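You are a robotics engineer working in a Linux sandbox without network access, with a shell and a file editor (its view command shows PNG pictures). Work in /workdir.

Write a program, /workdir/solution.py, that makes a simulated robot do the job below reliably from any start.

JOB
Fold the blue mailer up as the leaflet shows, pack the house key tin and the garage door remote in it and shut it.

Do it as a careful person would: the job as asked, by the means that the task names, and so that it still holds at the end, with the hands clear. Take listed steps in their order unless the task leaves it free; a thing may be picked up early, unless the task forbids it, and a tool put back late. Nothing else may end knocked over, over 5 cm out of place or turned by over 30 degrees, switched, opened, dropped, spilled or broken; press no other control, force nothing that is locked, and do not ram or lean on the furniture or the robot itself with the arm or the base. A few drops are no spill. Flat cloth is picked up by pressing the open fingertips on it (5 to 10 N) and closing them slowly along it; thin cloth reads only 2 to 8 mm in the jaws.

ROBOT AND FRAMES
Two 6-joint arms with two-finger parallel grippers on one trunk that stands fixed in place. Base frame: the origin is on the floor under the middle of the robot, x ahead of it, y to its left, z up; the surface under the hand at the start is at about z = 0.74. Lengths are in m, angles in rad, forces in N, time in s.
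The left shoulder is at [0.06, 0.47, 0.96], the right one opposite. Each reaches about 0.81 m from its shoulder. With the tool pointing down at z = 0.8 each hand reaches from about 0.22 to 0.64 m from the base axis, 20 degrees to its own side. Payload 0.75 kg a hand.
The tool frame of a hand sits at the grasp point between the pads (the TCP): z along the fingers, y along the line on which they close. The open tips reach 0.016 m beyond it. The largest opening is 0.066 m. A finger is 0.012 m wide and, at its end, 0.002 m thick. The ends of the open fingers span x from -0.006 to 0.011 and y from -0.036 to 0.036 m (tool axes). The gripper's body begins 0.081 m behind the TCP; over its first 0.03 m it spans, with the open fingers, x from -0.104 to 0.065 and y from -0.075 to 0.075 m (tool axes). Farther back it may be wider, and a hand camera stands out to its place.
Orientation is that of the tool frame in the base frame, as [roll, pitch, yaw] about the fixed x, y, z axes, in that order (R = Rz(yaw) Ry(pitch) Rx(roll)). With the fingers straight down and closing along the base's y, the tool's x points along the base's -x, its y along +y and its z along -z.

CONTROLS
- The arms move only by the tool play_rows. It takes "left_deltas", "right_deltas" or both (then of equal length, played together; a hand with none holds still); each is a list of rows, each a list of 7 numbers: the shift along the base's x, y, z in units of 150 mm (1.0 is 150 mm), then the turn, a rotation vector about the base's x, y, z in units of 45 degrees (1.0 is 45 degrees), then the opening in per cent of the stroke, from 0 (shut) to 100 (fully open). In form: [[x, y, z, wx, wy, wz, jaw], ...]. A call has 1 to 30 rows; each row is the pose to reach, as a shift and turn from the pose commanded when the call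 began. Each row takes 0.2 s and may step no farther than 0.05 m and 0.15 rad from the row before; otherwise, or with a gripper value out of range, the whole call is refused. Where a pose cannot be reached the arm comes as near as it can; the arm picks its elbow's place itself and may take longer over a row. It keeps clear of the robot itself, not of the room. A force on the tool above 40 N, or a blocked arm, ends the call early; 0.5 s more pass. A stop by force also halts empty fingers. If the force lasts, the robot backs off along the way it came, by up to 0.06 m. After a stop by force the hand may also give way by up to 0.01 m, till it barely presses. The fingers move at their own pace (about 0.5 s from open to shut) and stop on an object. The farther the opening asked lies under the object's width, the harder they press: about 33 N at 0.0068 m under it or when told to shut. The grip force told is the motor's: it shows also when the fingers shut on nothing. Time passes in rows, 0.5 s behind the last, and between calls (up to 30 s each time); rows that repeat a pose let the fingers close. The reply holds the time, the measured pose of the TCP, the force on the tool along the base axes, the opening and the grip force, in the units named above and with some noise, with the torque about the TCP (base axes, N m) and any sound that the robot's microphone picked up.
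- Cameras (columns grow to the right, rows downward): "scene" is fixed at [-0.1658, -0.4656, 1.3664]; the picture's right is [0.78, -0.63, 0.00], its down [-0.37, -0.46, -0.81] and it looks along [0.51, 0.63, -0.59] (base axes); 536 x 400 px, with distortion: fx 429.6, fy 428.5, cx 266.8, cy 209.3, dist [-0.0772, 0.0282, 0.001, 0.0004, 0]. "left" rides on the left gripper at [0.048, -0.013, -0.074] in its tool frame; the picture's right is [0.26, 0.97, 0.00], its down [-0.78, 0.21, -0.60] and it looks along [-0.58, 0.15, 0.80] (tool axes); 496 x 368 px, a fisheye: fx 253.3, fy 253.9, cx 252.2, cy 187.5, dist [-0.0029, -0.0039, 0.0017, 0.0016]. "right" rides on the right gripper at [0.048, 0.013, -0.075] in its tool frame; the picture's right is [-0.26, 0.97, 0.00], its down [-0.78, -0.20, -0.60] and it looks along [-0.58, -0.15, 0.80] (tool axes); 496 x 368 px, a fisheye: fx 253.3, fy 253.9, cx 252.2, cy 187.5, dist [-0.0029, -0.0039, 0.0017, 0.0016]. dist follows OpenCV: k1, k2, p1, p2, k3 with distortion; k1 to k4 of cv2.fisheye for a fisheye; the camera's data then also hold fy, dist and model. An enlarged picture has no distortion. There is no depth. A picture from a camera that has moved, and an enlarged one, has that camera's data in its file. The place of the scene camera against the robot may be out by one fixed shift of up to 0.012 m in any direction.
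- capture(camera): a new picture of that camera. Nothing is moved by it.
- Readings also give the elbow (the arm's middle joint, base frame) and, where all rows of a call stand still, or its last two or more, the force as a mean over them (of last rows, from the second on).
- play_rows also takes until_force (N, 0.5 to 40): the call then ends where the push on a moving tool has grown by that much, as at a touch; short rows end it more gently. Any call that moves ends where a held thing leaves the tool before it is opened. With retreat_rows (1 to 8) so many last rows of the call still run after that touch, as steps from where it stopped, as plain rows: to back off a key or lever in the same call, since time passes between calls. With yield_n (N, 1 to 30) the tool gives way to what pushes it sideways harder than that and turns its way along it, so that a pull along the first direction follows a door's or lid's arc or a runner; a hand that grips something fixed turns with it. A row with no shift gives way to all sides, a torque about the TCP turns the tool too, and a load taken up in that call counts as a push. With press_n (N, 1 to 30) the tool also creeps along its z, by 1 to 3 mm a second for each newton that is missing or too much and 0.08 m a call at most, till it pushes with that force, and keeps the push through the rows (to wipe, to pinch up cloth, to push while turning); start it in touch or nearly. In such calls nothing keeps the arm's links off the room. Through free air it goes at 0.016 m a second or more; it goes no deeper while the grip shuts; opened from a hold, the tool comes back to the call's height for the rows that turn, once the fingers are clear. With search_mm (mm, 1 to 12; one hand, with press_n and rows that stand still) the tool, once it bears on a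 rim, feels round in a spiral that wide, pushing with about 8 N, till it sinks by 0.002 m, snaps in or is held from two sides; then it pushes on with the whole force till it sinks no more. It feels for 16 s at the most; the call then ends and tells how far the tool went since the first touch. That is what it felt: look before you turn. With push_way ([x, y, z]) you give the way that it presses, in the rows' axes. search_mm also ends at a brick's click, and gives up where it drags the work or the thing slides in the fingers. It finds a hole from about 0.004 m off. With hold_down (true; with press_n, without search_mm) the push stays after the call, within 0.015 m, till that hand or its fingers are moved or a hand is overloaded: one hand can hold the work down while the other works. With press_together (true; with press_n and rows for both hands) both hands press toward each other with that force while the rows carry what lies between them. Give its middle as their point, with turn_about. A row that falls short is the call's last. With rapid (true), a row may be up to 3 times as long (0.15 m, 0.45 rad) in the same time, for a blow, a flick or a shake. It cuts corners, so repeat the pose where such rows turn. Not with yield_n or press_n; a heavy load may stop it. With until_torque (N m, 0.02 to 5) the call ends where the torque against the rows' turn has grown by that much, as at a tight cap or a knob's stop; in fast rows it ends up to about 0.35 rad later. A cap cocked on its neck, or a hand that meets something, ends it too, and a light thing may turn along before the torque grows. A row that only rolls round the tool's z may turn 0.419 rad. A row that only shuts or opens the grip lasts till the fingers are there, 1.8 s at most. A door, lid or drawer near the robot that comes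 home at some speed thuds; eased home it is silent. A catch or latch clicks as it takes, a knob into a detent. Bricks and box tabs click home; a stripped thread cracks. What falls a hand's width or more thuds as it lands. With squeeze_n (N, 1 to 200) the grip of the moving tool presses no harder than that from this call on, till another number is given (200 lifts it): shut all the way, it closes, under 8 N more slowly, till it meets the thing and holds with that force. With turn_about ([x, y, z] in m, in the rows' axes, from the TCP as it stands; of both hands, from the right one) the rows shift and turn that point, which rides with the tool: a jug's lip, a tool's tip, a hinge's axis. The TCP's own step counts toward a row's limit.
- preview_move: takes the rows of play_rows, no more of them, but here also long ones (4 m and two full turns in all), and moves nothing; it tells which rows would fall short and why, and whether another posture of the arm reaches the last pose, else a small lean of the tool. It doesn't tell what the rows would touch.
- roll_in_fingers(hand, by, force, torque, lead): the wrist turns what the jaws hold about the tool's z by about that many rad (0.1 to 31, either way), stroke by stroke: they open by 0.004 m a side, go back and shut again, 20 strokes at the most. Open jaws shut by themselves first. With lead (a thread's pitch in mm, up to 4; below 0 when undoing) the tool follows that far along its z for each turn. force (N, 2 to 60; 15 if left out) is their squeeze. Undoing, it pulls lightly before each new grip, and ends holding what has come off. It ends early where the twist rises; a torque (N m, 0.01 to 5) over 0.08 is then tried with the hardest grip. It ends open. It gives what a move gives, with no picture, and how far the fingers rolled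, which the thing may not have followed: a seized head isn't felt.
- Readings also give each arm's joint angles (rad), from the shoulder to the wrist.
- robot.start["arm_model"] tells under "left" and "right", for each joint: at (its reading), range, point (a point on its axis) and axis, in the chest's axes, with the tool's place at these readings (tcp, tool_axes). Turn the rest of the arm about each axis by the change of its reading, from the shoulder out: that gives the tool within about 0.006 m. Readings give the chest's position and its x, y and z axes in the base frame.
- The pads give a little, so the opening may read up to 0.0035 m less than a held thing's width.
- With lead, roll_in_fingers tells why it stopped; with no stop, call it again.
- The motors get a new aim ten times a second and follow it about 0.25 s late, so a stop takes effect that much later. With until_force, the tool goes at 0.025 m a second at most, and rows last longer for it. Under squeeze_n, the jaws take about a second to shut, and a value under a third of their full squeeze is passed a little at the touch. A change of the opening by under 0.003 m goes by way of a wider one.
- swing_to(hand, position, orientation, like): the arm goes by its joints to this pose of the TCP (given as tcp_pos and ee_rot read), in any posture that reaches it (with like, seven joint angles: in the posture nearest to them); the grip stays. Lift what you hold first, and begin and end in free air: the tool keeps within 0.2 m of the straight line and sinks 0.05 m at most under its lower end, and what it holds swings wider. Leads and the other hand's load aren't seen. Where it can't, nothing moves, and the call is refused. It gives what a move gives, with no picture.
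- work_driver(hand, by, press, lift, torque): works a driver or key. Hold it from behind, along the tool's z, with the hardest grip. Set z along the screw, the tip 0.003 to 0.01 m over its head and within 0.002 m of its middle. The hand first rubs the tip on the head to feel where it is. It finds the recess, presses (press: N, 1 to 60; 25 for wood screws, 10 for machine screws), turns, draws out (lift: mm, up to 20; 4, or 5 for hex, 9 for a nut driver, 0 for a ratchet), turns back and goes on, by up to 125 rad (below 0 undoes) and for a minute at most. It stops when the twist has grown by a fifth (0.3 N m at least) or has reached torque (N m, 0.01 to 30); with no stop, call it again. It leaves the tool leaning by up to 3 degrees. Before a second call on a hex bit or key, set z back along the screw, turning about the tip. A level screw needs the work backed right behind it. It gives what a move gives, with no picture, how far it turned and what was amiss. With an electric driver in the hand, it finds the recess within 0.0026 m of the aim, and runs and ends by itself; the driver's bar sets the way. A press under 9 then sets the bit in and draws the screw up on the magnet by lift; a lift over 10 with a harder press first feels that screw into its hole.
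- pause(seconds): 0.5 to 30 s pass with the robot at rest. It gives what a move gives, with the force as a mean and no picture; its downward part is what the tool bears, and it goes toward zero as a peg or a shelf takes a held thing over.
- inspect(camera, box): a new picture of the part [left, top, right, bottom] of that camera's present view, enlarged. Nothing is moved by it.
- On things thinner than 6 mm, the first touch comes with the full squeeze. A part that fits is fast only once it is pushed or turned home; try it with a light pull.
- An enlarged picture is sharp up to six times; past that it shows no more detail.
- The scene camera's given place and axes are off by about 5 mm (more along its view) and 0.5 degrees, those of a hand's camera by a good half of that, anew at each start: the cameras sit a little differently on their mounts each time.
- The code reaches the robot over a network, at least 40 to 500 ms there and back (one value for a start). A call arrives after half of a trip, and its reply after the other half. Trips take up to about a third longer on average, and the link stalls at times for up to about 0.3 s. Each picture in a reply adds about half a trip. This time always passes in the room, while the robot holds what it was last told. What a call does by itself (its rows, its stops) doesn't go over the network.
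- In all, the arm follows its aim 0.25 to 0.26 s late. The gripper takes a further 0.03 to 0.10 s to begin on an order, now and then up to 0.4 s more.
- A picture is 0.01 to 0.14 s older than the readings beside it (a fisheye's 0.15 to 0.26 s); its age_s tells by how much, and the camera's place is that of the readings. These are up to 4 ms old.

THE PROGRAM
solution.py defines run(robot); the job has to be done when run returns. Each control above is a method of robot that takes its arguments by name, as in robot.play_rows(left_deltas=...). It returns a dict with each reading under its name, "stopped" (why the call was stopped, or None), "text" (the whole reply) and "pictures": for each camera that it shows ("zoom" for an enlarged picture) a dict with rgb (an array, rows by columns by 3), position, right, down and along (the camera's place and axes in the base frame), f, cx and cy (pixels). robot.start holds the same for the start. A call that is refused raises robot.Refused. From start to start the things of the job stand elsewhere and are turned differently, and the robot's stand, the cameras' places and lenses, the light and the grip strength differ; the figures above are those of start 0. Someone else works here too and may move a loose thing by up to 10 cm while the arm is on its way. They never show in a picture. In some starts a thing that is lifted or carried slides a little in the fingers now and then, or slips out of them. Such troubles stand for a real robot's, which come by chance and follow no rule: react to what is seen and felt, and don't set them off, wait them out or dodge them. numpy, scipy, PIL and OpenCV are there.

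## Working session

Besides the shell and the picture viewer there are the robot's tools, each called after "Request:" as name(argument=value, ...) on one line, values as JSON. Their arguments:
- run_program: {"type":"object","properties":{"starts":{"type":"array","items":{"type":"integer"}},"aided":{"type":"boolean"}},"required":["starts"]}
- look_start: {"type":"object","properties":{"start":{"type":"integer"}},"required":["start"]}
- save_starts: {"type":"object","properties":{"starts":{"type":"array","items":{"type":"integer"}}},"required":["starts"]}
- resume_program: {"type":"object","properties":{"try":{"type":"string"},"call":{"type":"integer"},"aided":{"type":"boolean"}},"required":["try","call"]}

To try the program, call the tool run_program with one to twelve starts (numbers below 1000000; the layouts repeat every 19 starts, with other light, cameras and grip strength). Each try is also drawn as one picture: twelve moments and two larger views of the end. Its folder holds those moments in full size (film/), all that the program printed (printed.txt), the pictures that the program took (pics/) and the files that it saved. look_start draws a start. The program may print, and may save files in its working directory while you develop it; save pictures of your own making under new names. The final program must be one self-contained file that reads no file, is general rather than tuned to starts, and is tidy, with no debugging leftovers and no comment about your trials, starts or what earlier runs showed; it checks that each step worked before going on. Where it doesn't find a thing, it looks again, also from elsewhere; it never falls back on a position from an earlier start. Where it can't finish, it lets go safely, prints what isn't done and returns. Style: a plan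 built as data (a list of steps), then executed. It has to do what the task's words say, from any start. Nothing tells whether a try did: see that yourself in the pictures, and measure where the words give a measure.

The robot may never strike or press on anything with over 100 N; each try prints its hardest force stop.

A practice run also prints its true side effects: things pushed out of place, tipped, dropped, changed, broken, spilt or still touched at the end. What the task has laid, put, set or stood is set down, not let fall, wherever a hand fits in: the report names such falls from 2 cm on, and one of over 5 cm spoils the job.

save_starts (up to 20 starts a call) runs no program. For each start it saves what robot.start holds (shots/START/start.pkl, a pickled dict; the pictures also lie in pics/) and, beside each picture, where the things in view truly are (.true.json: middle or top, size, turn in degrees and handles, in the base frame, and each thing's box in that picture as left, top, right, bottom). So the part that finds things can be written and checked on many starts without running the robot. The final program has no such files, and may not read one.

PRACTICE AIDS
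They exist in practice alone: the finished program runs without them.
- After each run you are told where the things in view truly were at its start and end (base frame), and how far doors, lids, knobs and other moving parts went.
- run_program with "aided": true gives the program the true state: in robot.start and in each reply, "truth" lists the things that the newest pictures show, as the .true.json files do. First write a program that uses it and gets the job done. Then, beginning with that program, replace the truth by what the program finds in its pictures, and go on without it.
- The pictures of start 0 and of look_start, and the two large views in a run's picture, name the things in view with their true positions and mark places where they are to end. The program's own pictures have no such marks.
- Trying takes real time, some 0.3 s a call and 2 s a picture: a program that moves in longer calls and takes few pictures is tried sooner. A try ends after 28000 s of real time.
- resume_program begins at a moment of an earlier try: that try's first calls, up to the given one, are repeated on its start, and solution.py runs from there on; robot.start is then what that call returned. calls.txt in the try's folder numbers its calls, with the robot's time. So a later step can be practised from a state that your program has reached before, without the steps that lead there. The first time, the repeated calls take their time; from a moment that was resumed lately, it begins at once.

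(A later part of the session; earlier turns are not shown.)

```bash
cd /workdir; cat mk; wc -l src/*.py dev/over.py; cat src/a_geom.py
```

```text
#!/bin/bash
# mk [python lines] : development solution.py ; mk final : the real one
cd /workdir; cat src/a_geom.py src/b_arm.py src/c_look.py src/d_job.py > solution.py
[ "$1" = final ] || { cat dev/over.py; printf '%s\n' "$@"; } >> solution.py
  188 src/a_geom.py
  243 src/b_arm.py
  254 src/c_look.py
  555 src/d_job.py
  100 dev/over.py
 1340 total
import re

import cv2
import numpy as np
from scipy.ndimage import map_coordinates
from scipy.spatial.transform import Rotation

# Lengths are in mm and angles in degrees, except for joint angles (rad).
# World: the robot's base frame with z = 0 on the table.
# Mailer frame: origin under the middle of its base, u toward the lid, v to the left.
TABLE = np.array([0.0, 0.0, 740.0])
HANDS = ("left", "right")
SIDE = {"left": 1, "right": -1}
OTHER = {"left": "right", "right": "left"}
UP = np.array([0.0, 0.0, 1.0])


class Trouble(Exception):
    """A step did not work."""


# ---------------------------------------------------------------- geometry

def vec(*x):
    return np.array(x, float)


def heading(az):
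    return vec(np.cos(np.radians(az)), np.sin(np.radians(az)), 0)


def rodrigues(w):
    return cv2.Rodrigues(np.asarray(w, float))[0]


def rotvec(R):
    return Rotation.from_matrix(R).as_rotvec()


def spin(axis, angle):
    return rodrigues(np.asarray(axis, float) * np.radians(angle))


def rz(angle):
    return spin((0, 0, 1), angle)


def wrap(angle):
    return (angle + 180) % 360 - 180


def tool(face, *leans):
    """Fingers down, hand camera on the side `face`; each (azimuth, angle) leans the tips that way."""
    R = rz(face) @ np.diag([1.0, -1.0, -1.0])
    for az, angle in leans:
        R = spin(heading(az - 90), angle) @ R
    return R


def between(tip, R, way, gap):
    """Where the middle between the fingertips is when the finger that closes along `way` is at `tip`."""
    return np.asarray(tip, float) + R[:, 1] * np.sign(R[:, 1] @ way) * gap / 2


# ---------------------------------------------------------------- the mailer

def mirrored(half):
    return half + [(u, -v) for u, v in half[::-1] if v]


def build_panels():
    """name: (parent, a point on its crease, the azimuth in which it lies from there, outline on the flat blank)"""
    panels = {
        "base": (None, (0, 0), 0, mirrored([(-46.5, 83.2), (46.5, 83.2)])),
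        "front": ("base", (-46.5, 0), 180, mirrored(
            [(-93, 0), (-94.5, 5.5), (-98.5, 9.5), (-104.3, 11), (-104.3, 80.8), (-46.5, 80.8)])),
        "back": ("base", (46.5, 0), 0, mirrored([(46.5, 80.8), (104.4, 80.8)])),
        "lid": ("back", (104.4, 0), 0, mirrored([(104.4, 72), (194.4, 72)])),
        "flap": ("lid", (194.4, 0), 0, mirrored(
            [(194.4, 67.3), (223.7, 67.3), (232, 65.4), (239.6, 61), (244.3, 53.7), (246, 45.5)])),
    }
    ear = [(102.3, 80.8), (101, 97.5), (86.5, 122.2), (53.5, 122.2), (49.7, 118), (49.7, 80.8)]
    sides = {
        "front ear": ("front", 80.8, [(-u, v) for u, v in ear]),
        "back ear": ("back", 80.8, ear),
        "outer": ("base", 83.2, [(-48, 83.2), (-48, 141.5), (48, 141.5), (48, 83.2)]),
        "top": ("%s outer", 141.5, [(-44.2, 141.5), (-44, 148.2), (44, 148.2), (44.2, 141.5)]),
        "inner": ("%s top", 148.2, [(-44, 148.2), (-41, 204), (41, 204), (44, 148.2)]),
        "wing": ("lid", 72, [(107.3, 72), (108.3, 80.7), (111.3, 88), (117, 96.4), (125, 104.7), (134, 113),
                             (144.7, 120.8), (170, 120.8), (187.3, 72)]),
    }
    for side, s in (("left", 1), ("right", -1)):
        for name, (parent, crease, outline) in sides.items():
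            panels[side + " " + name] = (parent.replace("%s", side), (0, s * crease), 90 * s,
                                         [(u, s * v) for u, v in outline])
    return panels


PANELS = build_panels()
CARD = 3.0


def panel_poses(folds):
    """For each panel the turn and shift that take it from the flat blank to its folded place."""
    poses = {"base": (np.eye(3), np.zeros(3))}
    for name, (parent, point, az, _) in PANELS.items():
        if parent:
            R, t = poses[parent]
            E, pivot = spin(heading(az - 90), folds.get(name, 0.0)), vec(*point, CARD / 2)
            poses[name] = (R @ E, t + R @ (pivot - E @ pivot))
    return poses


def tilt_of(state):
    return rodrigues(np.radians([state.get("roll", 0), state.get("pitch", 0), 0]))


def on_panel(name, u, v, folds, z=0.0):
    """Where a point of the flat blank is when it is folded."""
    R, t = panel_poses(folds)[name]
    return R @ vec(u, v, z) + t


def edge_grip(u, v, az, side):
    """A tip pose that pinches the flat blank: fingers along the azimuth, the tool's y up (side 1) or down (-1)."""
    return vec(u, v, CARD / 2), np.c_[np.cross(UP * side, heading(az)), UP * side, heading(az)]


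def folded(name, pose, folds):
    """Where a pose that rides on a panel of the flat blank is when it is folded."""
    R, t = panel_poses(folds)[name]
    return R @ pose[0] + t, R @ pose[1]


def swung(pose, pivot, axis, angle):
    E = spin(axis, angle)
    return pivot + E @ (pose[0] - pivot), E @ pose[1]


def rolled(pose, angle, rim):
    """A pose that rides on the mailer when that is rolled about a line along u, `rim` from its middle."""
    return swung(pose, vec(0, -np.sign(angle) * rim, 0), (1, 0, 0), angle)


def backed(pose, distance):
    return pose[0] - pose[1][:, 2] * distance, pose[1]


def on_arc(name, radius, angle, along):
    """The point of a panel at `radius` from its crease and `along` it, when only that crease is folded."""
    _, point, az, _ = PANELS[name]
    out, a = heading(az), np.radians(angle)
    return vec(*point, CARD / 2) + np.abs(heading(az + 90)) * along + radius * (out * np.cos(a) + vec(0, 0, np.sin(a)))


class Frame:
    """A place and turn on the table."""

    def __init__(self, x=0.0, y=0.0, yaw=0.0):
        self.origin, self.yaw, self.R = vec(x, y, 0), float(yaw), rz(yaw)

    def world(self, p):
        return np.asarray(p, float) @ self.R.T + self.origin

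    def local(self, p):
        return (np.asarray(p, float) - self.origin) @ self.R

    def near(self, other, distance, turn):
        return np.linalg.norm(self.origin - other.origin) < distance and abs(wrap(self.yaw - other.yaw)) < turn

    def carried(self, pose, goal, share):
        """A pose in this frame after riding with it `share` of the way to `goal`."""
        on_way = Frame(*(self.origin + (goal.origin - self.origin) * share)[:2],
                       self.yaw + wrap(goal.yaw - self.yaw) * share)
        return self.local(on_way.world(pose[0])), self.R.T @ on_way.R @ pose[1]


WORLD = Frame()


def hooked(name, radius, angle, along, R, lap):
    """Where a fingertip is that reaches `lap` under the edge of a panel, whichever of the two touches the other."""
    edge = on_arc(name, radius, angle, along)
    inward = (on_arc(name, 0, angle, along) - edge) / radius
    outside = (on_arc(name, radius, angle - 1, along) - edge) / np.radians(radius)
    finger = R[:, 2] / np.hypot(R[:, 2] @ inward, R[:, 2] @ outside)
    return edge + outside * (CARD / 2 + lap * max(0, finger @ outside)) \
        + inward * lap * (finger @ inward if finger @ outside > 0 else 1)
```

```bash
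cd /workdir; cat src/b_arm.py
```

```text
# ---------------------------------------------------------------- the arms

JOINTS = [0, 1, 3, 4, 5, 6]
PLAY = np.radians([0.27, 1.1, 0.5, 0.4, 0.35, 0.3])   # how far friction keeps each joint behind its aim
TIP = 16.0
WIDE = 66.0
DOWN = [0, 0, -1]


def camera_pose(picture):
    axes = np.array([picture[key] for key in ("right", "down", "along")]).T
    return np.array(picture["position"]) * 1000 - TABLE, Rotation.from_matrix(axes).as_matrix()


class Arm:
    """One arm: q is read, `plan` is where it should be, `aim` is what it was told, `bias` the encoders' error."""

    def __init__(self, name, start):
        model, chest = start["arm_model"][name], np.array(start["chest position"])
        self.name = name
        self.rest = np.array(model["at"])[JOINTS]
        self.limits = np.array(model["range"])[JOINTS]
        self.points = (np.array(model["point"])[JOINTS] + chest) * 1000 - TABLE
        self.axes = np.array([a / np.linalg.norm(a) for a in np.array(model["axis"])[JOINTS]])
        self.tcp = (np.array(model["tcp"]) + chest) * 1000 - TABLE
        self.tool = Rotation.from_matrix(np.array(model["tool_axes"]).T).as_matrix()
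        self.bias, self.mount = np.zeros(6), np.zeros(6)
        self.flipped = False
        self.read(start)
        (p, R), (eye, axes) = self.pose, camera_pose(start["pictures"][name])
        self.seat = R.T @ (eye - p), R.T @ axes
        self.plan, self.aim, self.jaw = self.q.copy(), self.q.copy(), min(WIDE, self.gap)

    def read(self, reply):
        get = lambda key: np.array(reply[self.name + "_" + key])
        self.pose = get("tcp_pos") * 1000 - TABLE, Rotation.from_euler("xyz", get("ee_rot")).as_matrix()
        self.q = self.inverse(*self.pose, get("joint angles")[JOINTS])
        self.gap, self.force, self.grip = get("finger_gap") * 1000, get("ft_force"), get("finger_force")

    def chain(self, q):
        R, t, axes, points = np.eye(3), np.zeros(3), [], []
        for axis, point, turn in zip(self.axes, self.points, q - self.rest):
            axes.append(R @ axis)
            points.append(R @ point + t)
            E = rodrigues(axis * turn)
            t, R = t + R @ (point - E @ point), R @ E
        return R @ self.tcp + t, R @ self.tool, np.array(axes), np.array(points)

    def forward(self, q):
        return self.chain(q)[:2]

    def inverse(self, p, R, seed):
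        q = np.array(seed, float)
        for _ in range(60):
            at, turn, axes, points = self.chain(q)
            J = np.r_[np.cross(axes, at - points).T / 1000, axes.T]
            error = np.r_[(p - at) / 1000, rotvec(R @ turn.T)]
            step = np.linalg.solve(J.T @ J + 1e-5 * np.eye(6), J.T @ error)
            q += step / max(1, abs(step).max() / 0.3)
            if abs(step).max() < 1e-5:
                break
        return q

    def tip(self, q=None):
        """The true place of the middle between the fingertips, and the tool's true axes."""
        p, R = self.forward((self.q if q is None else q) + self.bias)
        return p + R[:, 2] * TIP, R

    def solve(self, p, R, seed=None):
        """Joint readings for a tip pose: near `seed`, or else in the usual posture."""
        if seed is not None:
            q = self.inverse(p - R[:, 2] * TIP, R, seed + self.bias)
        else:
            way = p - R[:, 2] * 200 - self.points[0]
            waist = np.arctan2(way[1], way[0]) * self.axes[0, 2]
            q = self.inverse(p - R[:, 2] * TIP, R, vec(waist, 0.6, 1.3, 0, 0.9, 0))
            if (q[4] < 0) != self.flipped:
                q[3:] = q[3] + np.pi, -q[4], q[5] + np.pi
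            q = (q + np.pi) % (2 * np.pi) - np.pi
        q = q - self.bias
        if np.linalg.norm(self.tip(q)[0] - p) > 0.5 or (q < self.limits[:, 0] + 0.02).any() \
                or (q > self.limits[:, 1] - 0.02).any():
            raise Trouble("the %s hand cannot reach %s (joints %s)" % (self.name, p.round(), np.degrees(q).round()))
        return q

    def row(self, origin, aim):
        p, R = self.forward(aim)
        row = [*(p - origin[0]) / 150, *rotvec(R @ origin[1].T) / (np.pi / 4), min(100, self.jaw / WIDE * 100)]
        return [float(x) for x in row]

    def halt(self):
        self.plan, self.aim = self.q.copy(), self.q.copy()

    def line(self, frame, waypoints, step, turn, start=None):
        """Rows (joints, opening) along straight lines through (tip, axes, opening); None keeps a value."""
        (q, jaw), rows = start or (self.plan, self.jaw), []
        p, R = self.tip(q)
        for waypoint in waypoints:
            to, axes, opening = (*waypoint, None, None)[:3]
            p1 = p if to is None else frame.world(to)
            R1 = R if axes is None else frame.R @ axes
            jaw1 = jaw if opening is None else opening
            w = rotvec(R1 @ R.T)
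            n = max(1, int(np.ceil(max(np.linalg.norm(p1 - p) / step, np.degrees(np.linalg.norm(w)) / turn))))
            for k in np.arange(1, n + 1) / n:
                q = self.solve(p + (p1 - p) * k, rodrigues(w * k) @ R, q)
                rows.append((q, jaw + (jaw1 - jaw) * k))
            p, R, jaw = p1, R1, jaw1
        return rows

    def swing(self, start, p, R, jaw):
        """Rows that go by the joints from `start` to a tip pose."""
        goal = self.solve(p, R)
        for n in range(1, 200):
            path = [start + (goal - start) * k / n for k in range(n + 1)]
            poses = [self.forward(q) for q in path]
            if all(np.linalg.norm(b[0] - a[0]) < 32 and np.linalg.norm(rotvec(b[1] @ a[1].T)) < 0.11
                   for a, b in zip(poses, poses[1:])):
                return [(q, jaw) for q in path[1:]]


class Hands:
    """Moves both arms, leading each joint by its play."""

    def __init__(self, robot):
        self.robot = robot
        self.arms = {hand: Arm(hand, robot.start) for hand in HANDS}
        self.frame = WORLD
        self.clicked = False

    def take(self, reply):
        self.clicked |= "click" in reply["text"]
        for arm in self.arms.values():
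            arm.read(reply)
        return reply

    def play(self, paths, wait=0, free=False, lead=6, **options):
        """Plays rows for one or both arms. After a `free` move the arms are taken to be where they were planned."""
        count = max(len(rows) for rows in paths.values()) + wait
        first = 0
        while first < count:
            deltas = {}
            for hand, rows in paths.items():
                arm = self.arms[hand]
                origin = arm.forward(arm.aim)
                deltas[hand + "_deltas"] = []
                for k in range(first, min(count, first + 24)):
                    q, arm.jaw = rows[min(k, len(rows) - 1)]
                    shift = np.clip((q - arm.plan) * lead, -0.7 * PLAY, 0.7 * PLAY)
                    arm.aim = q + np.clip(arm.aim - arm.plan + shift, -PLAY, PLAY)
                    arm.plan = q
                    deltas[hand + "_deltas"].append(arm.row(origin, arm.aim))
            reply = self.take(self.robot.play_rows(**deltas, **options))
            if not reply["stopped"]:
                first += 24
                continue
            for hand in paths:
                self.arms[hand].halt()
            if "left the tool" not in reply["stopped"]:
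                raise Trouble(reply["stopped"])
            first += max(1, int(re.search(r"row (\d+)", reply["stopped"]).group(1)) - 2)
        if free:
            for hand in paths:
                arm = self.arms[hand]
                arm.aim, arm.plan = arm.aim + arm.q - arm.plan, arm.q.copy()

    def go(self, ways, step=20, turn=5, **options):
        """ways: {hand: waypoints in the mailer's frame}"""
        self.play({hand: self.arms[hand].line(self.frame, w, step, turn) for hand, w in ways.items()}, **options)

    def move(self, hand, *waypoints, **options):
        self.go({hand: waypoints}, **options)

    def together(self, stops, step, turn):
        """Both hands pass each stop, {hand: waypoint}, at the same moment."""
        paths = {hand: [] for hand in stops[0]}
        for stop in stops:
            fine = {hand: self.arms[hand].line(self.frame, [w], step / 3, turn / 3, *paths[hand][-1:])
                    for hand, w in stop.items()}
            count = -(-max(len(rows) for rows in fine.values()) // 3)
            for hand, rows in fine.items():
                paths[hand] += [rows[-(-k * len(rows) // count) - 1] for k in range(1, count + 1)]
        self.play(paths)

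    def swing(self, poses, frame=None, **options):
        """poses: {hand: tip poses (tip, axes, opening) in free air, taken in turn}"""
        frame = frame or self.frame
        paths = {}
        for hand, stops in poses.items():
            arm, rows = self.arms[hand], []
            for p, R, jaw in stops:
                rows += arm.swing(rows[-1][0] if rows else arm.plan, frame.world(p), frame.R @ R, jaw)
            paths[hand] = rows
        self.play(paths, free=True, **options)

    def take_up_play(self, hand, way, count):
        """Slowly leads the joints for a move along `way`, without moving yet."""
        arm = self.arms[hand]
        p, R = arm.tip(arm.plan)
        lead = np.clip(arm.aim - arm.plan + 6 * (arm.solve(p + self.frame.R @ way, R, arm.plan) - arm.plan), -PLAY, PLAY)
        aims = np.linspace(arm.aim, arm.plan + lead, count + 1)[1:]
        origin = arm.forward(arm.aim)
        reply = self.take(self.robot.play_rows(**{hand + "_deltas": [arm.row(origin, aim) for aim in aims]}))
        arm.aim = aims[-1]
        if reply["stopped"]:
            arm.halt()
            raise Trouble(reply["stopped"])

    def press(self, hands, force, rows=7, **options):
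        self.go({hand: [(None,)] for hand in hands}, wait=rows, press_n=force, push_way=DOWN, free=True, **options)

    def jaws(self, hand, opening, wait=2):
        self.move(hand, (None, None, opening), wait=wait)

    def flip(self, hand, p, R):
        """Takes the wrist over to its other posture, ending at a tip pose in free air."""
        arm = self.arms[hand]
        arm.flipped = not arm.flipped
        goal = arm.solve(self.frame.world(p), self.frame.R @ R)
        at, axes = arm.forward(goal)
        self.take(self.robot.swing_to(hand=hand, position=((at + TABLE) / 1000).tolist(),
                                      orientation=Rotation.from_matrix(axes).as_euler("xyz").tolist(),
                                      like=np.insert(goal, 2, 0).tolist()))
        arm.aim, arm.plan = goal, arm.q.copy()

    def at(self, hand):
        return self.frame.local(self.arms[hand].tip()[0])

    def planned(self, hand):
        arm = self.arms[hand]
        return self.frame.local(arm.tip(arm.plan)[0])

    def pose(self, hand):
        return self.at(hand), self.frame.R.T @ self.arms[hand].tip()[1]

    def lag(self, hand):
        """How far something holds the tip off its planned place."""
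        return self.at(hand) - self.planned(hand)

    def pause(self, seconds):
        self.take(self.robot.pause(seconds=seconds))
```

```bash
cd /workdir; cat src/c_look.py
```

```text
# ---------------------------------------------------------------- pictures

class View:
    """A picture of a hand's camera with the joint readings at which it was taken."""

    def __init__(self, arm, picture):
        p, R = camera_pose(picture)
        R = R @ arm.seat[1].T
        self.arm, self.q, self.lens = arm, arm.inverse(p - R @ arm.seat[0], R, arm.q), picture
        self.rgb = cv2.GaussianBlur(picture["rgb"].astype("f4"), (0, 0), 0.7)
        red, blue = self.rgb[..., 0], self.rgb[..., 2]
        self.tint = blue - red - 0.1 * (blue + red)
        self.blue = self.tint > 6
        self.wood = red - blue > 12 + 0.12 * (red + blue)
        self.clear = self.wood | (self.rgb.min(2) > 105) & (self.tint < 0)
        self.votes = cv2.resize(self.blue * np.float32(1) - self.clear, None, fx=0.5, fy=0.5,
                                interpolation=cv2.INTER_AREA)

    def camera(self):
        arm = self.arm
        p, R = arm.forward(self.q + arm.bias)
        return p + R @ (arm.seat[0] + arm.mount[:3]), R @ rodrigues(arm.mount[3:]) @ arm.seat[1]

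    def project(self, points):
        p, R = self.camera()
        d, lens = (points - p) @ R, self.lens
        r = np.maximum(np.hypot(d[..., 0], d[..., 1]), 1e-6)
        angle = np.minimum(np.arctan2(r, d[..., 2]), 1.7)
        scale = angle * np.polyval([*lens["dist"][::-1], 1], np.minimum(angle, 1.3) ** 2) / r
        return d[..., :2] * scale[..., None] * (lens["f"], lens["fy"]) + (lens["cx"], lens["cy"])

    def sample(self, image, pixels, outside=0):
        return map_coordinates(image.astype("f4"), [pixels[..., 1], pixels[..., 0]], order=1, cval=outside)

    def flatten(self, image, xs, ys, origin, axes=np.eye(3)):
        """The image as it lies on the xy plane of the given axes; rows go with x."""
        pixels = self.project(origin + xs[:, None, None] * axes[:, 0] + ys[:, None] * axes[:, 1]).astype("f4")
        return cv2.remap(image.astype("f4"), pixels[..., 0], pixels[..., 1], cv2.INTER_LINEAR)


def rim_samples(step=5.0):
    """Points round each panel on the flat blank: panel, place, outward direction, and whether it is mid-edge."""
    rows = []
    for index, (_, _, _, outline) in enumerate(PANELS.values()):
        corners = np.array(outline, float)
        turn = np.sign(cv2.contourArea(corners.astype("f4"), True))
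        for a, b in zip(corners, np.roll(corners, -1, 0)):
            length = np.linalg.norm(b - a)
            n, out = int(np.ceil(length / step)), turn * vec(b[1] - a[1], a[0] - b[0]) / length
            rows += [(index, *(a + (b - a) * k / n), 0, *out, 0, k > 0) for k in range(n)]
    rows = np.array(rows)
    return rows[:, 0].astype(int), rows[:, 1:4], rows[:, 4:7], rows[:, 7] > 0


RIM_PANEL, RIM, RIM_OUT, RIM_MID = rim_samples()
RIM_STARTS = np.flatnonzero(np.diff(RIM_PANEL)) + 1


def rim_points(state):
    """The rim points of both faces in the world, with outward directions. state: x, y, yaw, tilts and folds."""
    poses = panel_poses(state)
    base = rz(state["yaw"]) @ tilt_of(state)
    R = np.array([base @ poses[name][0] for name in PANELS])[RIM_PANEL]
    t = np.array([base @ poses[name][1] for name in PANELS])[RIM_PANEL] + (state["x"], state["y"], state.get("z", 0))
    under = np.einsum("nij,nj->ni", R, RIM) + t
    return np.array([under, under + R[:, :, 2] * CARD]), np.einsum("nij,nj->ni", R, RIM_OUT)


def silhouette(view, pixels, scale):
    mask = np.zeros([int(n * scale) for n in view.blue.shape], "u1")
    for face in pixels:
        for outline in np.split(((face + 0.5) * scale * 16 - 8).round().astype("i4"), RIM_STARTS):
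            cv2.fillPoly(mask, [outline], 1, shift=4)
    return mask


def find_edges(view, state, reach):
    """For rim points that should stand against the background: which, the edge found near them and its normal."""
    points, out = rim_points(state)
    pixels = view.project(points)
    along = view.project(points + np.cross(out, points[1] - points[0]) / CARD) - pixels
    normal = along[..., ::-1] * (1, -1) / np.maximum(np.linalg.norm(along, axis=-1, keepdims=True), 1e-6)
    mask = silhouette(view, pixels, 2)
    covered = lambda by: view.sample(mask, (pixels + normal * by) * 2 + 0.5, 1) > 0.3
    flip = covered(1.2) | covered(3)
    free = (~flip | ~(covered(-1.2) | covered(-3))) & RIM_MID
    normal[flip] *= -1
    apart = ((pixels - pixels[::-1]) * normal).sum(-1)
    which = np.nonzero(free & (apart >= 0))
    pixels, normal = pixels[which], normal[which]
    steps = np.arange(-reach - 3, reach + 3.1, 0.5)
    line = pixels[:, None] + steps[:, None] * normal[:, None]
    tint = view.sample(view.tint, line)
    inside, outside = view.sample(view.blue, line)[:, :-12], view.sample(view.clear, line)[:, 12:]
    drop = tint[:, 4:-8] - tint[:, 8:-4]
    score = np.where((inside > 0.9) & (outside > 0.9), drop * np.exp(-(steps[6:-6] / reach) ** 2), 0)
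    best = np.arange(len(score)), score.argmax(1)
    above_middle = (tint[:, 6:-6] - (tint[:, :-12] + tint[:, 12:]) / 2)[best]
    offset = steps[6:-6][best[1]] + np.clip(above_middle / np.maximum(drop[best] / 2, 1), -1, 1)
    found = score[best] > 0
    return tuple(w[found] for w in which), (pixels + offset[:, None] * normal)[found], normal[found]


def edge_errors(views, state, edges):
    points = rim_points(state)[0]
    return [((view.project(points[which]) - target) * normal).sum(1)
            for view, (which, target, normal) in zip(views, edges)]


def fit_edges(views, values, spread, apply, reaches):
    """Moves `values` (known to within `spread`) till the outline of apply(values) lies on the edges in the views."""
    x = np.zeros(len(values))
    for reach in reaches:
        edges = [find_edges(view, apply(values + x * spread), reach) for view in views]
        errors = lambda x: np.concatenate(edge_errors(views, apply(values + x * spread), edges))
        r, noise = errors(x), max(0.7, reach / 5)
        J = np.array([errors(x + step) - r for step in np.eye(len(x)) * 0.01]).T * 100
        change = np.zeros(len(x))
        for _ in range(4):
            weight = 0.15 / (noise ** 2 + (r + J @ change) ** 2)
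            firmness = J.T @ (J * weight[:, None]) + np.eye(len(x))
            change = -np.linalg.solve(firmness, J.T @ (weight * r) + x)
        x += change
    state = apply(values + x * spread)
    return state, edge_errors(views, state, edges), np.sqrt(np.diag(np.linalg.inv(firmness))) * spread


def find_blank(views):
    """The rough place of the flat blank, by trying its shape at every turn on a plan view."""
    xs, ys, half = np.arange(0, 800, 5), np.arange(-450, 650, 5), 52
    votes = sum(view.flatten(view.blue * 1.0 - view.clear, xs, ys, UP * CARD) for view in views)
    best = (-np.inf,)
    for yaw in range(-180, 180, 4):
        shape = np.zeros((2 * half + 1, 2 * half + 1), "f4")
        for outline in np.split(rim_points(dict(x=0, y=0, yaw=yaw))[0][0], RIM_STARTS):
            cv2.fillPoly(shape, [(outline[:, 1::-1] / 5 + half).round().astype("i4")], 1)
        match = cv2.matchTemplate(cv2.copyMakeBorder(votes, *[half] * 4, cv2.BORDER_CONSTANT), shape, cv2.TM_CCORR)
        i, j = np.unravel_index(match.argmax(), match.shape)
        best = max(best, (match[i, j] / shape.sum(), xs[i], ys[j], yaw))
    return dict(x=best[1], y=best[2], yaw=best[3])


def calibrate(arms, views):
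    """Fits the encoders' errors, the cameras' seats and the place of the flat blank to the views."""
    def apply(values):
        for k, arm in enumerate(arms):
            arm.bias, arm.mount = values[3 + 12 * k:9 + 12 * k], values[9 + 12 * k:15 + 12 * k]
        return dict(zip(("x", "y", "yaw"), values))

    values = np.zeros(3 + 12 * len(arms))
    apply(values)
    values[:3] = list(find_blank(views).values())
    per_arm = np.r_[np.radians([1.5, 1.5, 1.5, 2.5, 2.5, 2.5]), [4] * 3, [0.006] * 3]
    spread = np.r_[25, 25, 8, np.tile(per_arm, len(arms))]
    return fit_edges(views, values, spread, apply, (45, 40, 30, 22, 15, 10, 6, 4, 3, 3))


def descend(cost, size, steps):
    """A pattern search from zero, one value at a time."""
    x = np.zeros(size)
    best = cost(x)
    for step in steps:
        for _ in range(8):
            before = best
            for move in np.r_[np.eye(size), -np.eye(size)] * step:
                if (tried := cost(x + move)) < best:
                    x, best = x + move, tried
            if best == before:
                break
    return x, best


def misfit(views, state):
    """The share of the mailer's area in the views that the model gets wrong."""
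    wrong = right = 0
    for view in views:
        mask = silhouette(view, view.project(rim_points(state)[0]), 1) > 0
        patches = cv2.connectedComponents(view.blue.astype("u1"))[1]
        ours = np.isin(patches, np.unique(patches[mask & view.blue]))
        wrong += (mask & view.clear).sum() + (ours & ~mask).sum()
        right += (mask & view.blue).sum()
    return (wrong + 1) / (wrong + right + 1)


def fit_mailer(views, expected, spreads):
    """The mailer's state in the views, and how well each fitted value is known. spreads: how far each may be off."""
    loose = [key for key in spreads if spreads[key] >= 5]
    moved = lambda x: {**expected, **{k: expected.get(k, 0) + spreads[k] * v for k, v in zip(loose, x)}}

    def cost(x):
        points = rim_points(moved(x))[0]
        return 12 * np.log1p(x ** 2).sum() - sum(view.votes[silhouette(view, view.project(points), 0.5) > 0].sum()
                                                 for view in views)

    rough = moved(descend(cost, len(loose), (1.5, 0.7, 0.3, 0.12))[0])
    state, _, doubt = fit_edges(views, vec(*[rough.get(key, 0) for key in spreads]), vec(*spreads.values()),
                                lambda values: {**expected, **dict(zip(spreads, values))}, (14, 9, 5, 3))
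    return state, dict(zip(spreads, doubt))


# ---------------------------------------------------------------- the things to pack

TIN, REMOTE = "house key tin", "garage door remote"
SIZES = {TIN: (82.0, 50.0), REMOTE: (72.0, 44.0)}
THICK = 16.0


def draw_top(name, pitch):
    """The shades of a thing's top at `pitch` mm a pixel, with the places of its rows (lengthwise) and columns."""
    length, width = SIZES[name]
    top = np.full((int(length * 4), int(width * 4)), 0.7 if name == TIN else 0.25, "f4")
    at = lambda along, across: (int((across + width / 2) * 4), int((along + length / 2) * 4))
    patch = lambda a, b, shade: cv2.rectangle(top, at(*a), at(*b), shade, -1)
    if name == TIN:
        patch((-35, -20), (35, 20), 1)
        patch((-29, -14), (29, -7), 0.66)
        cv2.circle(top, at(-12.5, 7), 25, 0.25, 10)
        for a, b in (((-6, 5.2), (21, 8.8)), ((11, 0.5), (13.5, 6)), ((16, 0.5), (20, 6))):
            patch(a, b, 0.25)
    else:
        patch((-29, -15), (1, 15), 0.8)
        patch((5, -2), (29, 2), 0.65)
    xs, ys = (np.arange(-(n := (size - 4) // (2 * pitch)), n + 1) * pitch for size in (length, width))
    top = cv2.GaussianBlur(top, (0, 0), 2 * pitch + 1)
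    return map_coordinates(top, np.meshgrid((xs + length / 2) * 4, (ys + width / 2) * 4, indexing="ij")), xs, ys


def fit_thing(view, name, middle, axes, shifts, turns):
    """Moves a thing's top along and about its own axes, by the given steps, till it matches the picture."""
    top, xs, ys = draw_top(name, 1)
    grey, steps = view.rgb[..., :2].mean(2), np.r_[shifts, np.radians(turns)]
    moves = np.diag(steps)[steps > 0]
    pose = lambda x: (middle + axes @ (x @ moves)[:3], axes @ rodrigues((x @ moves)[3:]))
    cost = lambda x: -cv2.matchTemplate(view.flatten(grey, xs, ys, *pose(x)), top, cv2.TM_CCOEFF_NORMED)[0, 0]
    x, best = descend(cost, len(moves), (1, 0.5, 0.25, 0.12))
    return -best, *pose(x)


def find_thing(view, name, middle, reach, axes=np.eye(3)):
    """The best match (score, middle, axes) for a thing's top in the xy plane of `axes`, within `reach` of `middle`."""
    top, grid = draw_top(name, 2)[0], np.arange(-reach - 46, reach + 47, 2.0)
    flat = view.flatten(cv2.GaussianBlur(view.rgb[..., :2].mean(2), (0, 0), 0.7), grid, grid, middle, axes)
    centre, matches = (len(grid) - 1) / 2, []
    for yaw in range(0, 360, 6):
        turned = cv2.warpAffine(flat, cv2.getRotationMatrix2D((centre, centre), -yaw, 1), flat.shape)
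        match = cv2.matchTemplate(turned, top, cv2.TM_CCOEFF_NORMED)
        match[cv2.matchTemplate(turned, top, cv2.TM_CCOEFF) < 25 * top.var() * top.size] = 0
        place = np.unravel_index(match.argmax(), match.shape)
        offset = (place + (np.array(top.shape) - 1) / 2 - centre) * 2
        matches.append((match[place], middle + axes @ rz(yaw) @ vec(*offset, 0), axes @ rz(yaw)))
    matches.sort(key=lambda match: -match[0])
    return max((fit_thing(view, name, p, R, (2, 2, 0), (0, 0, 3)) for _, p, R in matches[:4]), key=lambda m: m[0])
```

```bash
cd /workdir; sed -n 1,290p src/d_job.py
```

```text
# ---------------------------------------------------------------- the job

# Views for calibrating: x, distance to the hand's own side, z, camera side, lean azimuth, lean.
SURVEY = [(450, 90, 130, 15, 15, 60), (460, 80, 100, 60, -45, 30), (400, 180, 120, 75, -150, 40),
          (370, 20, 140, -165, -120, 60), (330, 50, 150, -60, -90, 60), (400, 130, 120, -135, -135, 50),
          (310, 20, 140, 180, 30, 30)]
# Where the mailer lies for each part of the work, so that both arms reach it well.
FLAT_PLACE, BACK_PLACE = Frame(392, -5, 0), Frame(348, -10, 38)
SIDE_PLACE = {"left": Frame(375, 10, -10), "right": Frame(375, 25, 5)}
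LID_PLACE = Frame(375, 10, -9)
FETCHER = {TIN: "left", REMOTE: "right"}


def require(condition, complaint):
    if not condition:
        raise Trouble(complaint)


class Eyes(Hands):
    """Keeps track of the mailer (`state`: its place and the angle of each crease) and finds the things."""

    def __init__(self, robot):
        super().__init__(robot)
        self.state = dict.fromkeys(list(PANELS)[1:], 0.0)
        self.holder = None

    def believe(self, state):
        self.state.update(state)
        self.frame = Frame(self.state["x"], self.state["y"], self.state["yaw"])

    def picture(self, hand):
        return View(self.arms[hand], self.robot.capture(camera=hand)["pictures"][hand])

    def aside(self, *hands):
        self.swing({hand: [(vec(350, 280 * SIDE[hand], 200), tool(180, (-45 * SIDE[hand], 10)), WIDE)]
                    for hand in hands}, WORLD)

    def outlook(self, hand, target):
        az = -65 * SIDE[hand]
        p = self.frame.world(target) - heading(az) * 120 + UP * 140
        return np.clip(p, (270, -300, 0), (470, 400, 260)), tool(az + 180, (az, 20)), WIDE

    def look(self, movers=(), target=(0, 0, 30), folds=None, cameras=HANDS, tilted=False):
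        """Measures the mailer. The `movers` first go to see it well; folds: {crease: (angle expected, spread)}."""
        folds = folds or {}
        self.state.update({name: angle for name, (angle, _) in folds.items()}, z=0, roll=0, pitch=0)
        spreads = {"x": 20, "y": 20, "yaw": 8, **{name: 3 for name in PANELS if abs(self.state.get(name, 0)) > 4},
                   **{name: spread for name, (_, spread) in folds.items()},
                   **({"z": 8, "roll": 5, "pitch": 5} if tilted else {})}
        for _ in range(3):
            if movers:
                self.swing({hand: [self.outlook(hand, target)] for hand in movers}, WORLD)
            self.pause(0.5)
            views, before = [self.picture(hand) for hand in cameras], self.frame
            state, self.doubt = fit_mailer(views, self.state, spreads)
            self.believe(state)
            self.misfit = misfit(views, state)
            if self.misfit < 0.2 and (not movers or self.frame.near(before, 50, 25)):
                return
        raise Trouble("the mailer does not look as it should")

    def look_round(self, **what):
        """A look with every hand that is free."""
        self.look([hand for hand in HANDS if hand != self.holder], **what)

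    def survey(self):
        views = [View(arm, self.robot.start["pictures"][hand]) for hand, arm in self.arms.items()]
        for _ in range(3):
            self.aside(*HANDS)
            for hand, s in SIDE.items():
                for x, y, z, face, az, lean in SURVEY:
                    self.swing({hand: [(vec(x, 40 + s * y, z), tool(s * face, (s * az, lean)), WIDE)]}, WORLD, wait=4)
                    views.append(self.picture(hand))
                self.aside(hand)
            place, errors, _ = calibrate(list(self.arms.values()), views)
            if sum(len(e) > 30 and np.median(abs(e)) < 0.8 for e in errors) >= len(views) - 2:
                return self.believe(place)
            views = []
        raise Trouble("the views of the blank do not agree")

    def see_thing(self, hand, name, middle, reach):
        """The middle and long axis (azimuth) of the thing's top, if this hand's camera sees it there."""
        score, p, R = find_thing(self.picture(hand), name, middle, reach)
        if score > (0.55 if name == TIN else 0.82):
            return p, np.degrees(np.arctan2(R[1, 0], R[0, 0]))

    def search(self, name):
        hand = FETCHER[name]
        s = SIDE[hand]
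        for x, y in ((360, 330), (300, 230), (440, 230), (440, 430), (280, 430), (360, 90)):
            p = vec(x, s * y if s > 0 else -0.8 * y, 230)
            self.swing({hand: [(p, tool(s * 165, (-s * 15, 0)), WIDE)]}, WORLD, wait=4)
            if found := self.see_thing(hand, name, vec(p[0] + 50, p[1], THICK), 190):
                return found
        raise Trouble("the %s is not to be seen" % name)


class Walls(Eyes):
    """Turns the blank into a tray."""

    def rise(self, hands, height):
        self.go({hand: [(self.planned(hand) + UP * height,)] for hand in hands}, step=15, free=True)

    def touch_down(self, spots, force, **options):
        self.go({hand: [(p + UP * 22,)] for hand, p in spots.items()}, free=True)
        self.go({hand: [(p + UP * 2,)] for hand, p in spots.items()}, step=10)
        self.press(spots, force, **options)

    def drag(self, goal):
        """Slides the flat blank with shut fingers pressed on its side walls."""
        for _ in range(4):
            self.look_round(target=(20, 0, 0))
            if self.frame.near(goal, 22, 6) and abs(self.frame.origin[0] - goal.origin[0]) < 11:
                return
            spots = {}
            for hand, s in SIDE.items():
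                reach = lambda p: np.linalg.norm((self.frame.world(p) - self.arms[hand].points[0])[:2])
                spot = min((vec(u, s * v, CARD) for u in (-30, 0, 30) for v in (90, 115, 150, 185)),
                           key=lambda p: max(reach(p), 540) + max(310 - self.frame.world(p)[0], 0)
                           + np.hypot(p[0], s * p[1] - 115) / 10)
                if reach(spot) < 600:
                    spots[hand] = spot
            require(spots, "the blank is out of reach")
            if len(spots) == 1:
                self.aside(OTHER[min(spots)])
            self.swing({hand: [(p + UP * 90, tool(180), 0)] for hand, p in spots.items()})
            self.touch_down(spots, 8)
            ways = {hand: [self.frame.carried(self.pose(hand), goal, k) for k in (0.25, 0.5, 0.75, 1)] for hand in spots}
            for part in (slice(None), slice(3, None)):
                self.go({hand: way[part] for hand, way in ways.items()}, step=8, turn=3, wait=2, free=True,
                        press_n=8, push_way=DOWN)
            self.rise(spots, 60)
            self.believe(dict(x=goal.origin[0], y=goal.origin[1], yaw=goal.yaw))
        raise Trouble("the blank does not slide to its place")

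    def arch(self):
        """Squeezes the front ears toward each other till one buckles down and props up the front edge."""
        way = {hand: heading(-116 * s) for hand, s in SIDE.items()}
        axes = {hand: tool(154 * s, (-124 * s, 14)) for hand, s in SIDE.items()}
        pad = lambda hand, v, z: between(vec(-84, SIDE[hand] * (v + 2.6), z), axes[hand], way[hand], WIDE)
        self.swing({hand: [(pad(hand, 132, 60), axes[hand], WIDE)] for hand in HANDS})
        self.go({hand: [(pad(hand, 132, z),) for z in (10, 5, 1)] for hand in HANDS}, step=15)
        self.press(HANDS, 6)
        low = {hand: (self.at(hand) - pad(hand, 122, 0))[2] for hand in HANDS}
        for squeeze in (10, 14, 18, 21, 24, 27):
            self.go({hand: [(pad(hand, 122 - squeeze, low[hand]),)] for hand in HANDS}, step=2, wait=1,
                    press_n=6, push_way=DOWN)
            if sum((pad(hand, 122, 0) - self.at(hand))[1] * s for hand, s in SIDE.items()) > 38:
                break
        self.go({hand: [(self.planned(hand) + vec(0, s * (squeeze + 12), z),) for z in (2, 50)]
                 for hand, s in SIDE.items()}, step=8, free=True)

    def front_gaps(self):
        """How high the front edge stands off the table on each side."""
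        self.look_round(target=(-50, 0, 0), tilted=True, folds={
            name: (self.state[name], 25) for name in ("left front ear", "right front ear")})
        return {hand: self.state["z"] + (tilt_of(self.state) @ on_panel("front", -104, 45 * s, self.state))[2]
                for hand, s in SIDE.items()}

    def fold_front(self):
        if self.state["front"] > 60:
            return
        if not any(abs(self.state[hand + " front ear"]) > 15 for hand in HANDS):
            self.drag(FLAT_PLACE)
            self.arch()
        gaps = self.front_gaps()
        hand = max(gaps, key=gaps.get)
        require(gaps[hand] > 8, "the front edge has not come up")
        s, other, forward = SIDE[hand], OTHER[hand], heading(0)
        axes = lambda lean, aside=0: tool(90 * s, (0, lean), (90 * s, aside))
        under = lambda u, z, lean: (between(vec(u, 45 * s, z), axes(lean), forward, WIDE), axes(lean), WIDE)

        def stroke(angle):
            R = axes(np.interp(angle, (15, 50, 138), (32, 18, 12)), np.interp(angle, (40, 138), (0, -15)))
            jaw = np.interp(angle, (15, 50, 100), (66, 40, 28))
            tip = hooked("front", 58, angle, 45 * s, R, 11) + forward * np.interp(angle, (30, 70), (5, 0))
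            return between(tip, R, forward, jaw), R, jaw

        holding, spot = tool(90 * s, (115 * s, 36)), vec(22, -5 * s, 8)
        self.swing({other: [(vec(50, -90 * s, 100), holding, 0)]})
        self.swing({hand: [under(-108, 70, 22)]})
        self.move(hand, under(-112, 20, 23), step=10, free=True)
        self.move(hand, under(-111, 4, 24), under(-101, 3, 28), under(-90, 3, 33), step=6)
        self.swing({other: [(spot + UP * 50, holding, 0)]})
        self.touch_down({other: spot}, 13, hold_down=True)
        self.move(hand, under(-94, 3, 33), step=3)
        self.take_up_play(hand, UP * 10, 6)
        self.move(hand, *map(stroke, (20, 30, 45, 60, 75, 90, 105, 120, 138)), step=8)
        self.move(hand, (None,), wait=22, press_n=14, free=True)
        self.move(hand, *[stroke(angle)[:1] for angle in (120, 100, 80, 65)], step=12, free=True)
        self.take_up_play(other, UP * 10, 4)
        self.move(other, (self.planned(other) + UP * 22,), step=8)
        self.move(other, (vec(70, -70 * s, 110),), free=True)
        self.rise([hand], 60)
        self.look_round(target=(-30, 0, 20), folds={
            "front": (78, 25), "left front ear": (-30, 20), "right front ear": (-30, 20)})
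        require(self.state["front"] > 60, "the front wall has not stayed up")

    def pinch(self, hand, what):
        self.jaws(hand, 0, wait=3)
        require(0.8 < self.arms[hand].gap < 4.5, "the %s is not between the fingers" % what)

    def let_go(self):
        if hand := self.holder:
            self.holder = None
            self.jaws(hand, 30)
            self.move(hand, backed(self.pose(hand), 60), free=True)

    def hold(self, hand, goal, along=48, lean=24):
        """Takes the mailer by its front wall, holds that upright and brings it to `goal`."""
        s = SIDE[hand]
        grip = edge_grip(-80, along * s, -lean * s, s)
        if self.holder != hand or self.arms[hand].gap < 0.8:
            self.let_go()
            self.look_round(folds={"front": (self.state["front"], 8)})
            self.swing({hand: [(*backed(folded("front", grip, self.state), 45), 30)]})
            self.look(cameras=[OTHER[hand], hand])
            self.move(hand, folded("front", grip, self.state), step=8)
            self.holder = hand
            self.pinch(hand, "front wall")
        elif self.frame.near(goal, 20, 8):
            return
        for _ in range(3):
            self.aside(OTHER[hand])
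            upright = swung(self.pose(hand), vec(-46.5, 0, CARD / 2), (0, 1, 0), 90 - self.front_tilt(hand))
            p, R = upright[0] * (1, 1, 0) + UP * min(upright[0][2], 36), upright[1]
            self.move(hand, *[self.frame.carried((p + UP * 2, R), goal, k) for k in (0, 0.5, 1)], step=10, turn=4)
            self.believe(dict(x=goal.origin[0], y=goal.origin[1], yaw=goal.yaw, front=90))
            self.move(hand, (p, R), free=True)
            self.move(hand, (p - UP, R))
            self.look_round()
            require(self.arms[hand].gap > 0.8 and abs(self.at(hand)[0] + 46.5) < 9, "the front wall has slipped away")
            if self.frame.near(goal, 15, 6):
                return
        raise Trouble("the mailer does not follow the hand")

    def front_tilt(self, hand):
        """The angle of the front wall, from the fingers that pinch it."""
        normal = self.pose(hand)[1][:, 1] * SIDE[hand]
        return np.degrees(np.arctan2(normal[0], normal[2]))

    def fold_back(self):
        """The left hand pinches a corner of the lid and pushes it in, so that the back wall folds far over."""
        if self.state["back"] > 80:
            return
        self.hold("right", BACK_PLACE, 45, 15)
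        level = swung(self.pose("right"), vec(-46.5, 0, CARD / 2), (0, 1, 0), 5)
        front = lambda roll: rolled(level, roll, 121)
        corner = lambda back, slope, roll=0: rolled(
            folded("lid", edge_grip(176, 50, -135, -1), {"back": back, "lid": slope - back}), roll, 121)
        self.move("right", *map(front, (0, 11, 22)), step=8, turn=3)
        p, R = corner(0, 0, 22)
        self.swing({"left": [(p - R[:, 2] * 60 + UP * 40, R, 50)]})
        self.move("left", backed((p, R), 50), free=True)
        self.move("left", (p,), step=8)
        self.pinch("left", "lid")
        self.together([{"right": front(roll), "left": corner(back, slope, roll)} for back, slope, roll in (
            (15, 25, 18), (30, 42, 9), (45, 50, 2), (60, 52, 0), (75, 52, 0), (90, 52, 0), (105, 52, 0), (120, 50, 0),
            (135, 49, 0), (150, 48, 0))], step=8, turn=4)
        p, R = corner(150, 48)
        for _ in range(2):
            p = p + (corner(150, 48)[0] - self.at("left") + (self.at("right") - level[0]) * (1, 0, 0)) * (1, 0, 1)
            self.move("left", (p, R), step=8)
        self.pause(22)
        self.pause(22)
        self.move("left", corner(135, 44), corner(120, 40), corner(100, 34), corner(92, 32), step=8, turn=4)
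        self.jaws("left", 30)
        self.move("left", backed(corner(92, 32), 50), free=True)
        self.look_round(target=(50, 0, 40), folds={"back": (90, 20), "lid": (-62, 20), "left back ear": (-10, 8),
                                                   "right back ear": (-10, 8)})
        require(self.state["back"] > 80, "the back wall has not stayed up")

    def fold_ear(self, hand, wall):
        """A shut finger sweeps the ear in, far enough for it to stay."""
        s, w, name = SIDE[hand], 1 if wall == "back" else -1, "%s %s ear" % (hand, wall)
        if self.state[name] > 55:
            return
        self.hold(OTHER[hand], SIDE_PLACE[hand])

        def sweep(angle, off=4):
            az = -90 + np.interp(angle, (0, 150), (-15, 15) if wall == "back" else (15, -7))
            return (on_panel(name, 63.5 * w, 110.8 * s, {**self.state, name: angle}, -off),
                    tool((az + 180) * s, (az * s, 50)))

        first = self.state[name]
        p, R = sweep(first, 22)
        self.swing({hand: [(p - R[:, 2] * 60 + UP * 10, R, 0)]})
        self.move(hand, backed((p, R), 25), free=True)
```

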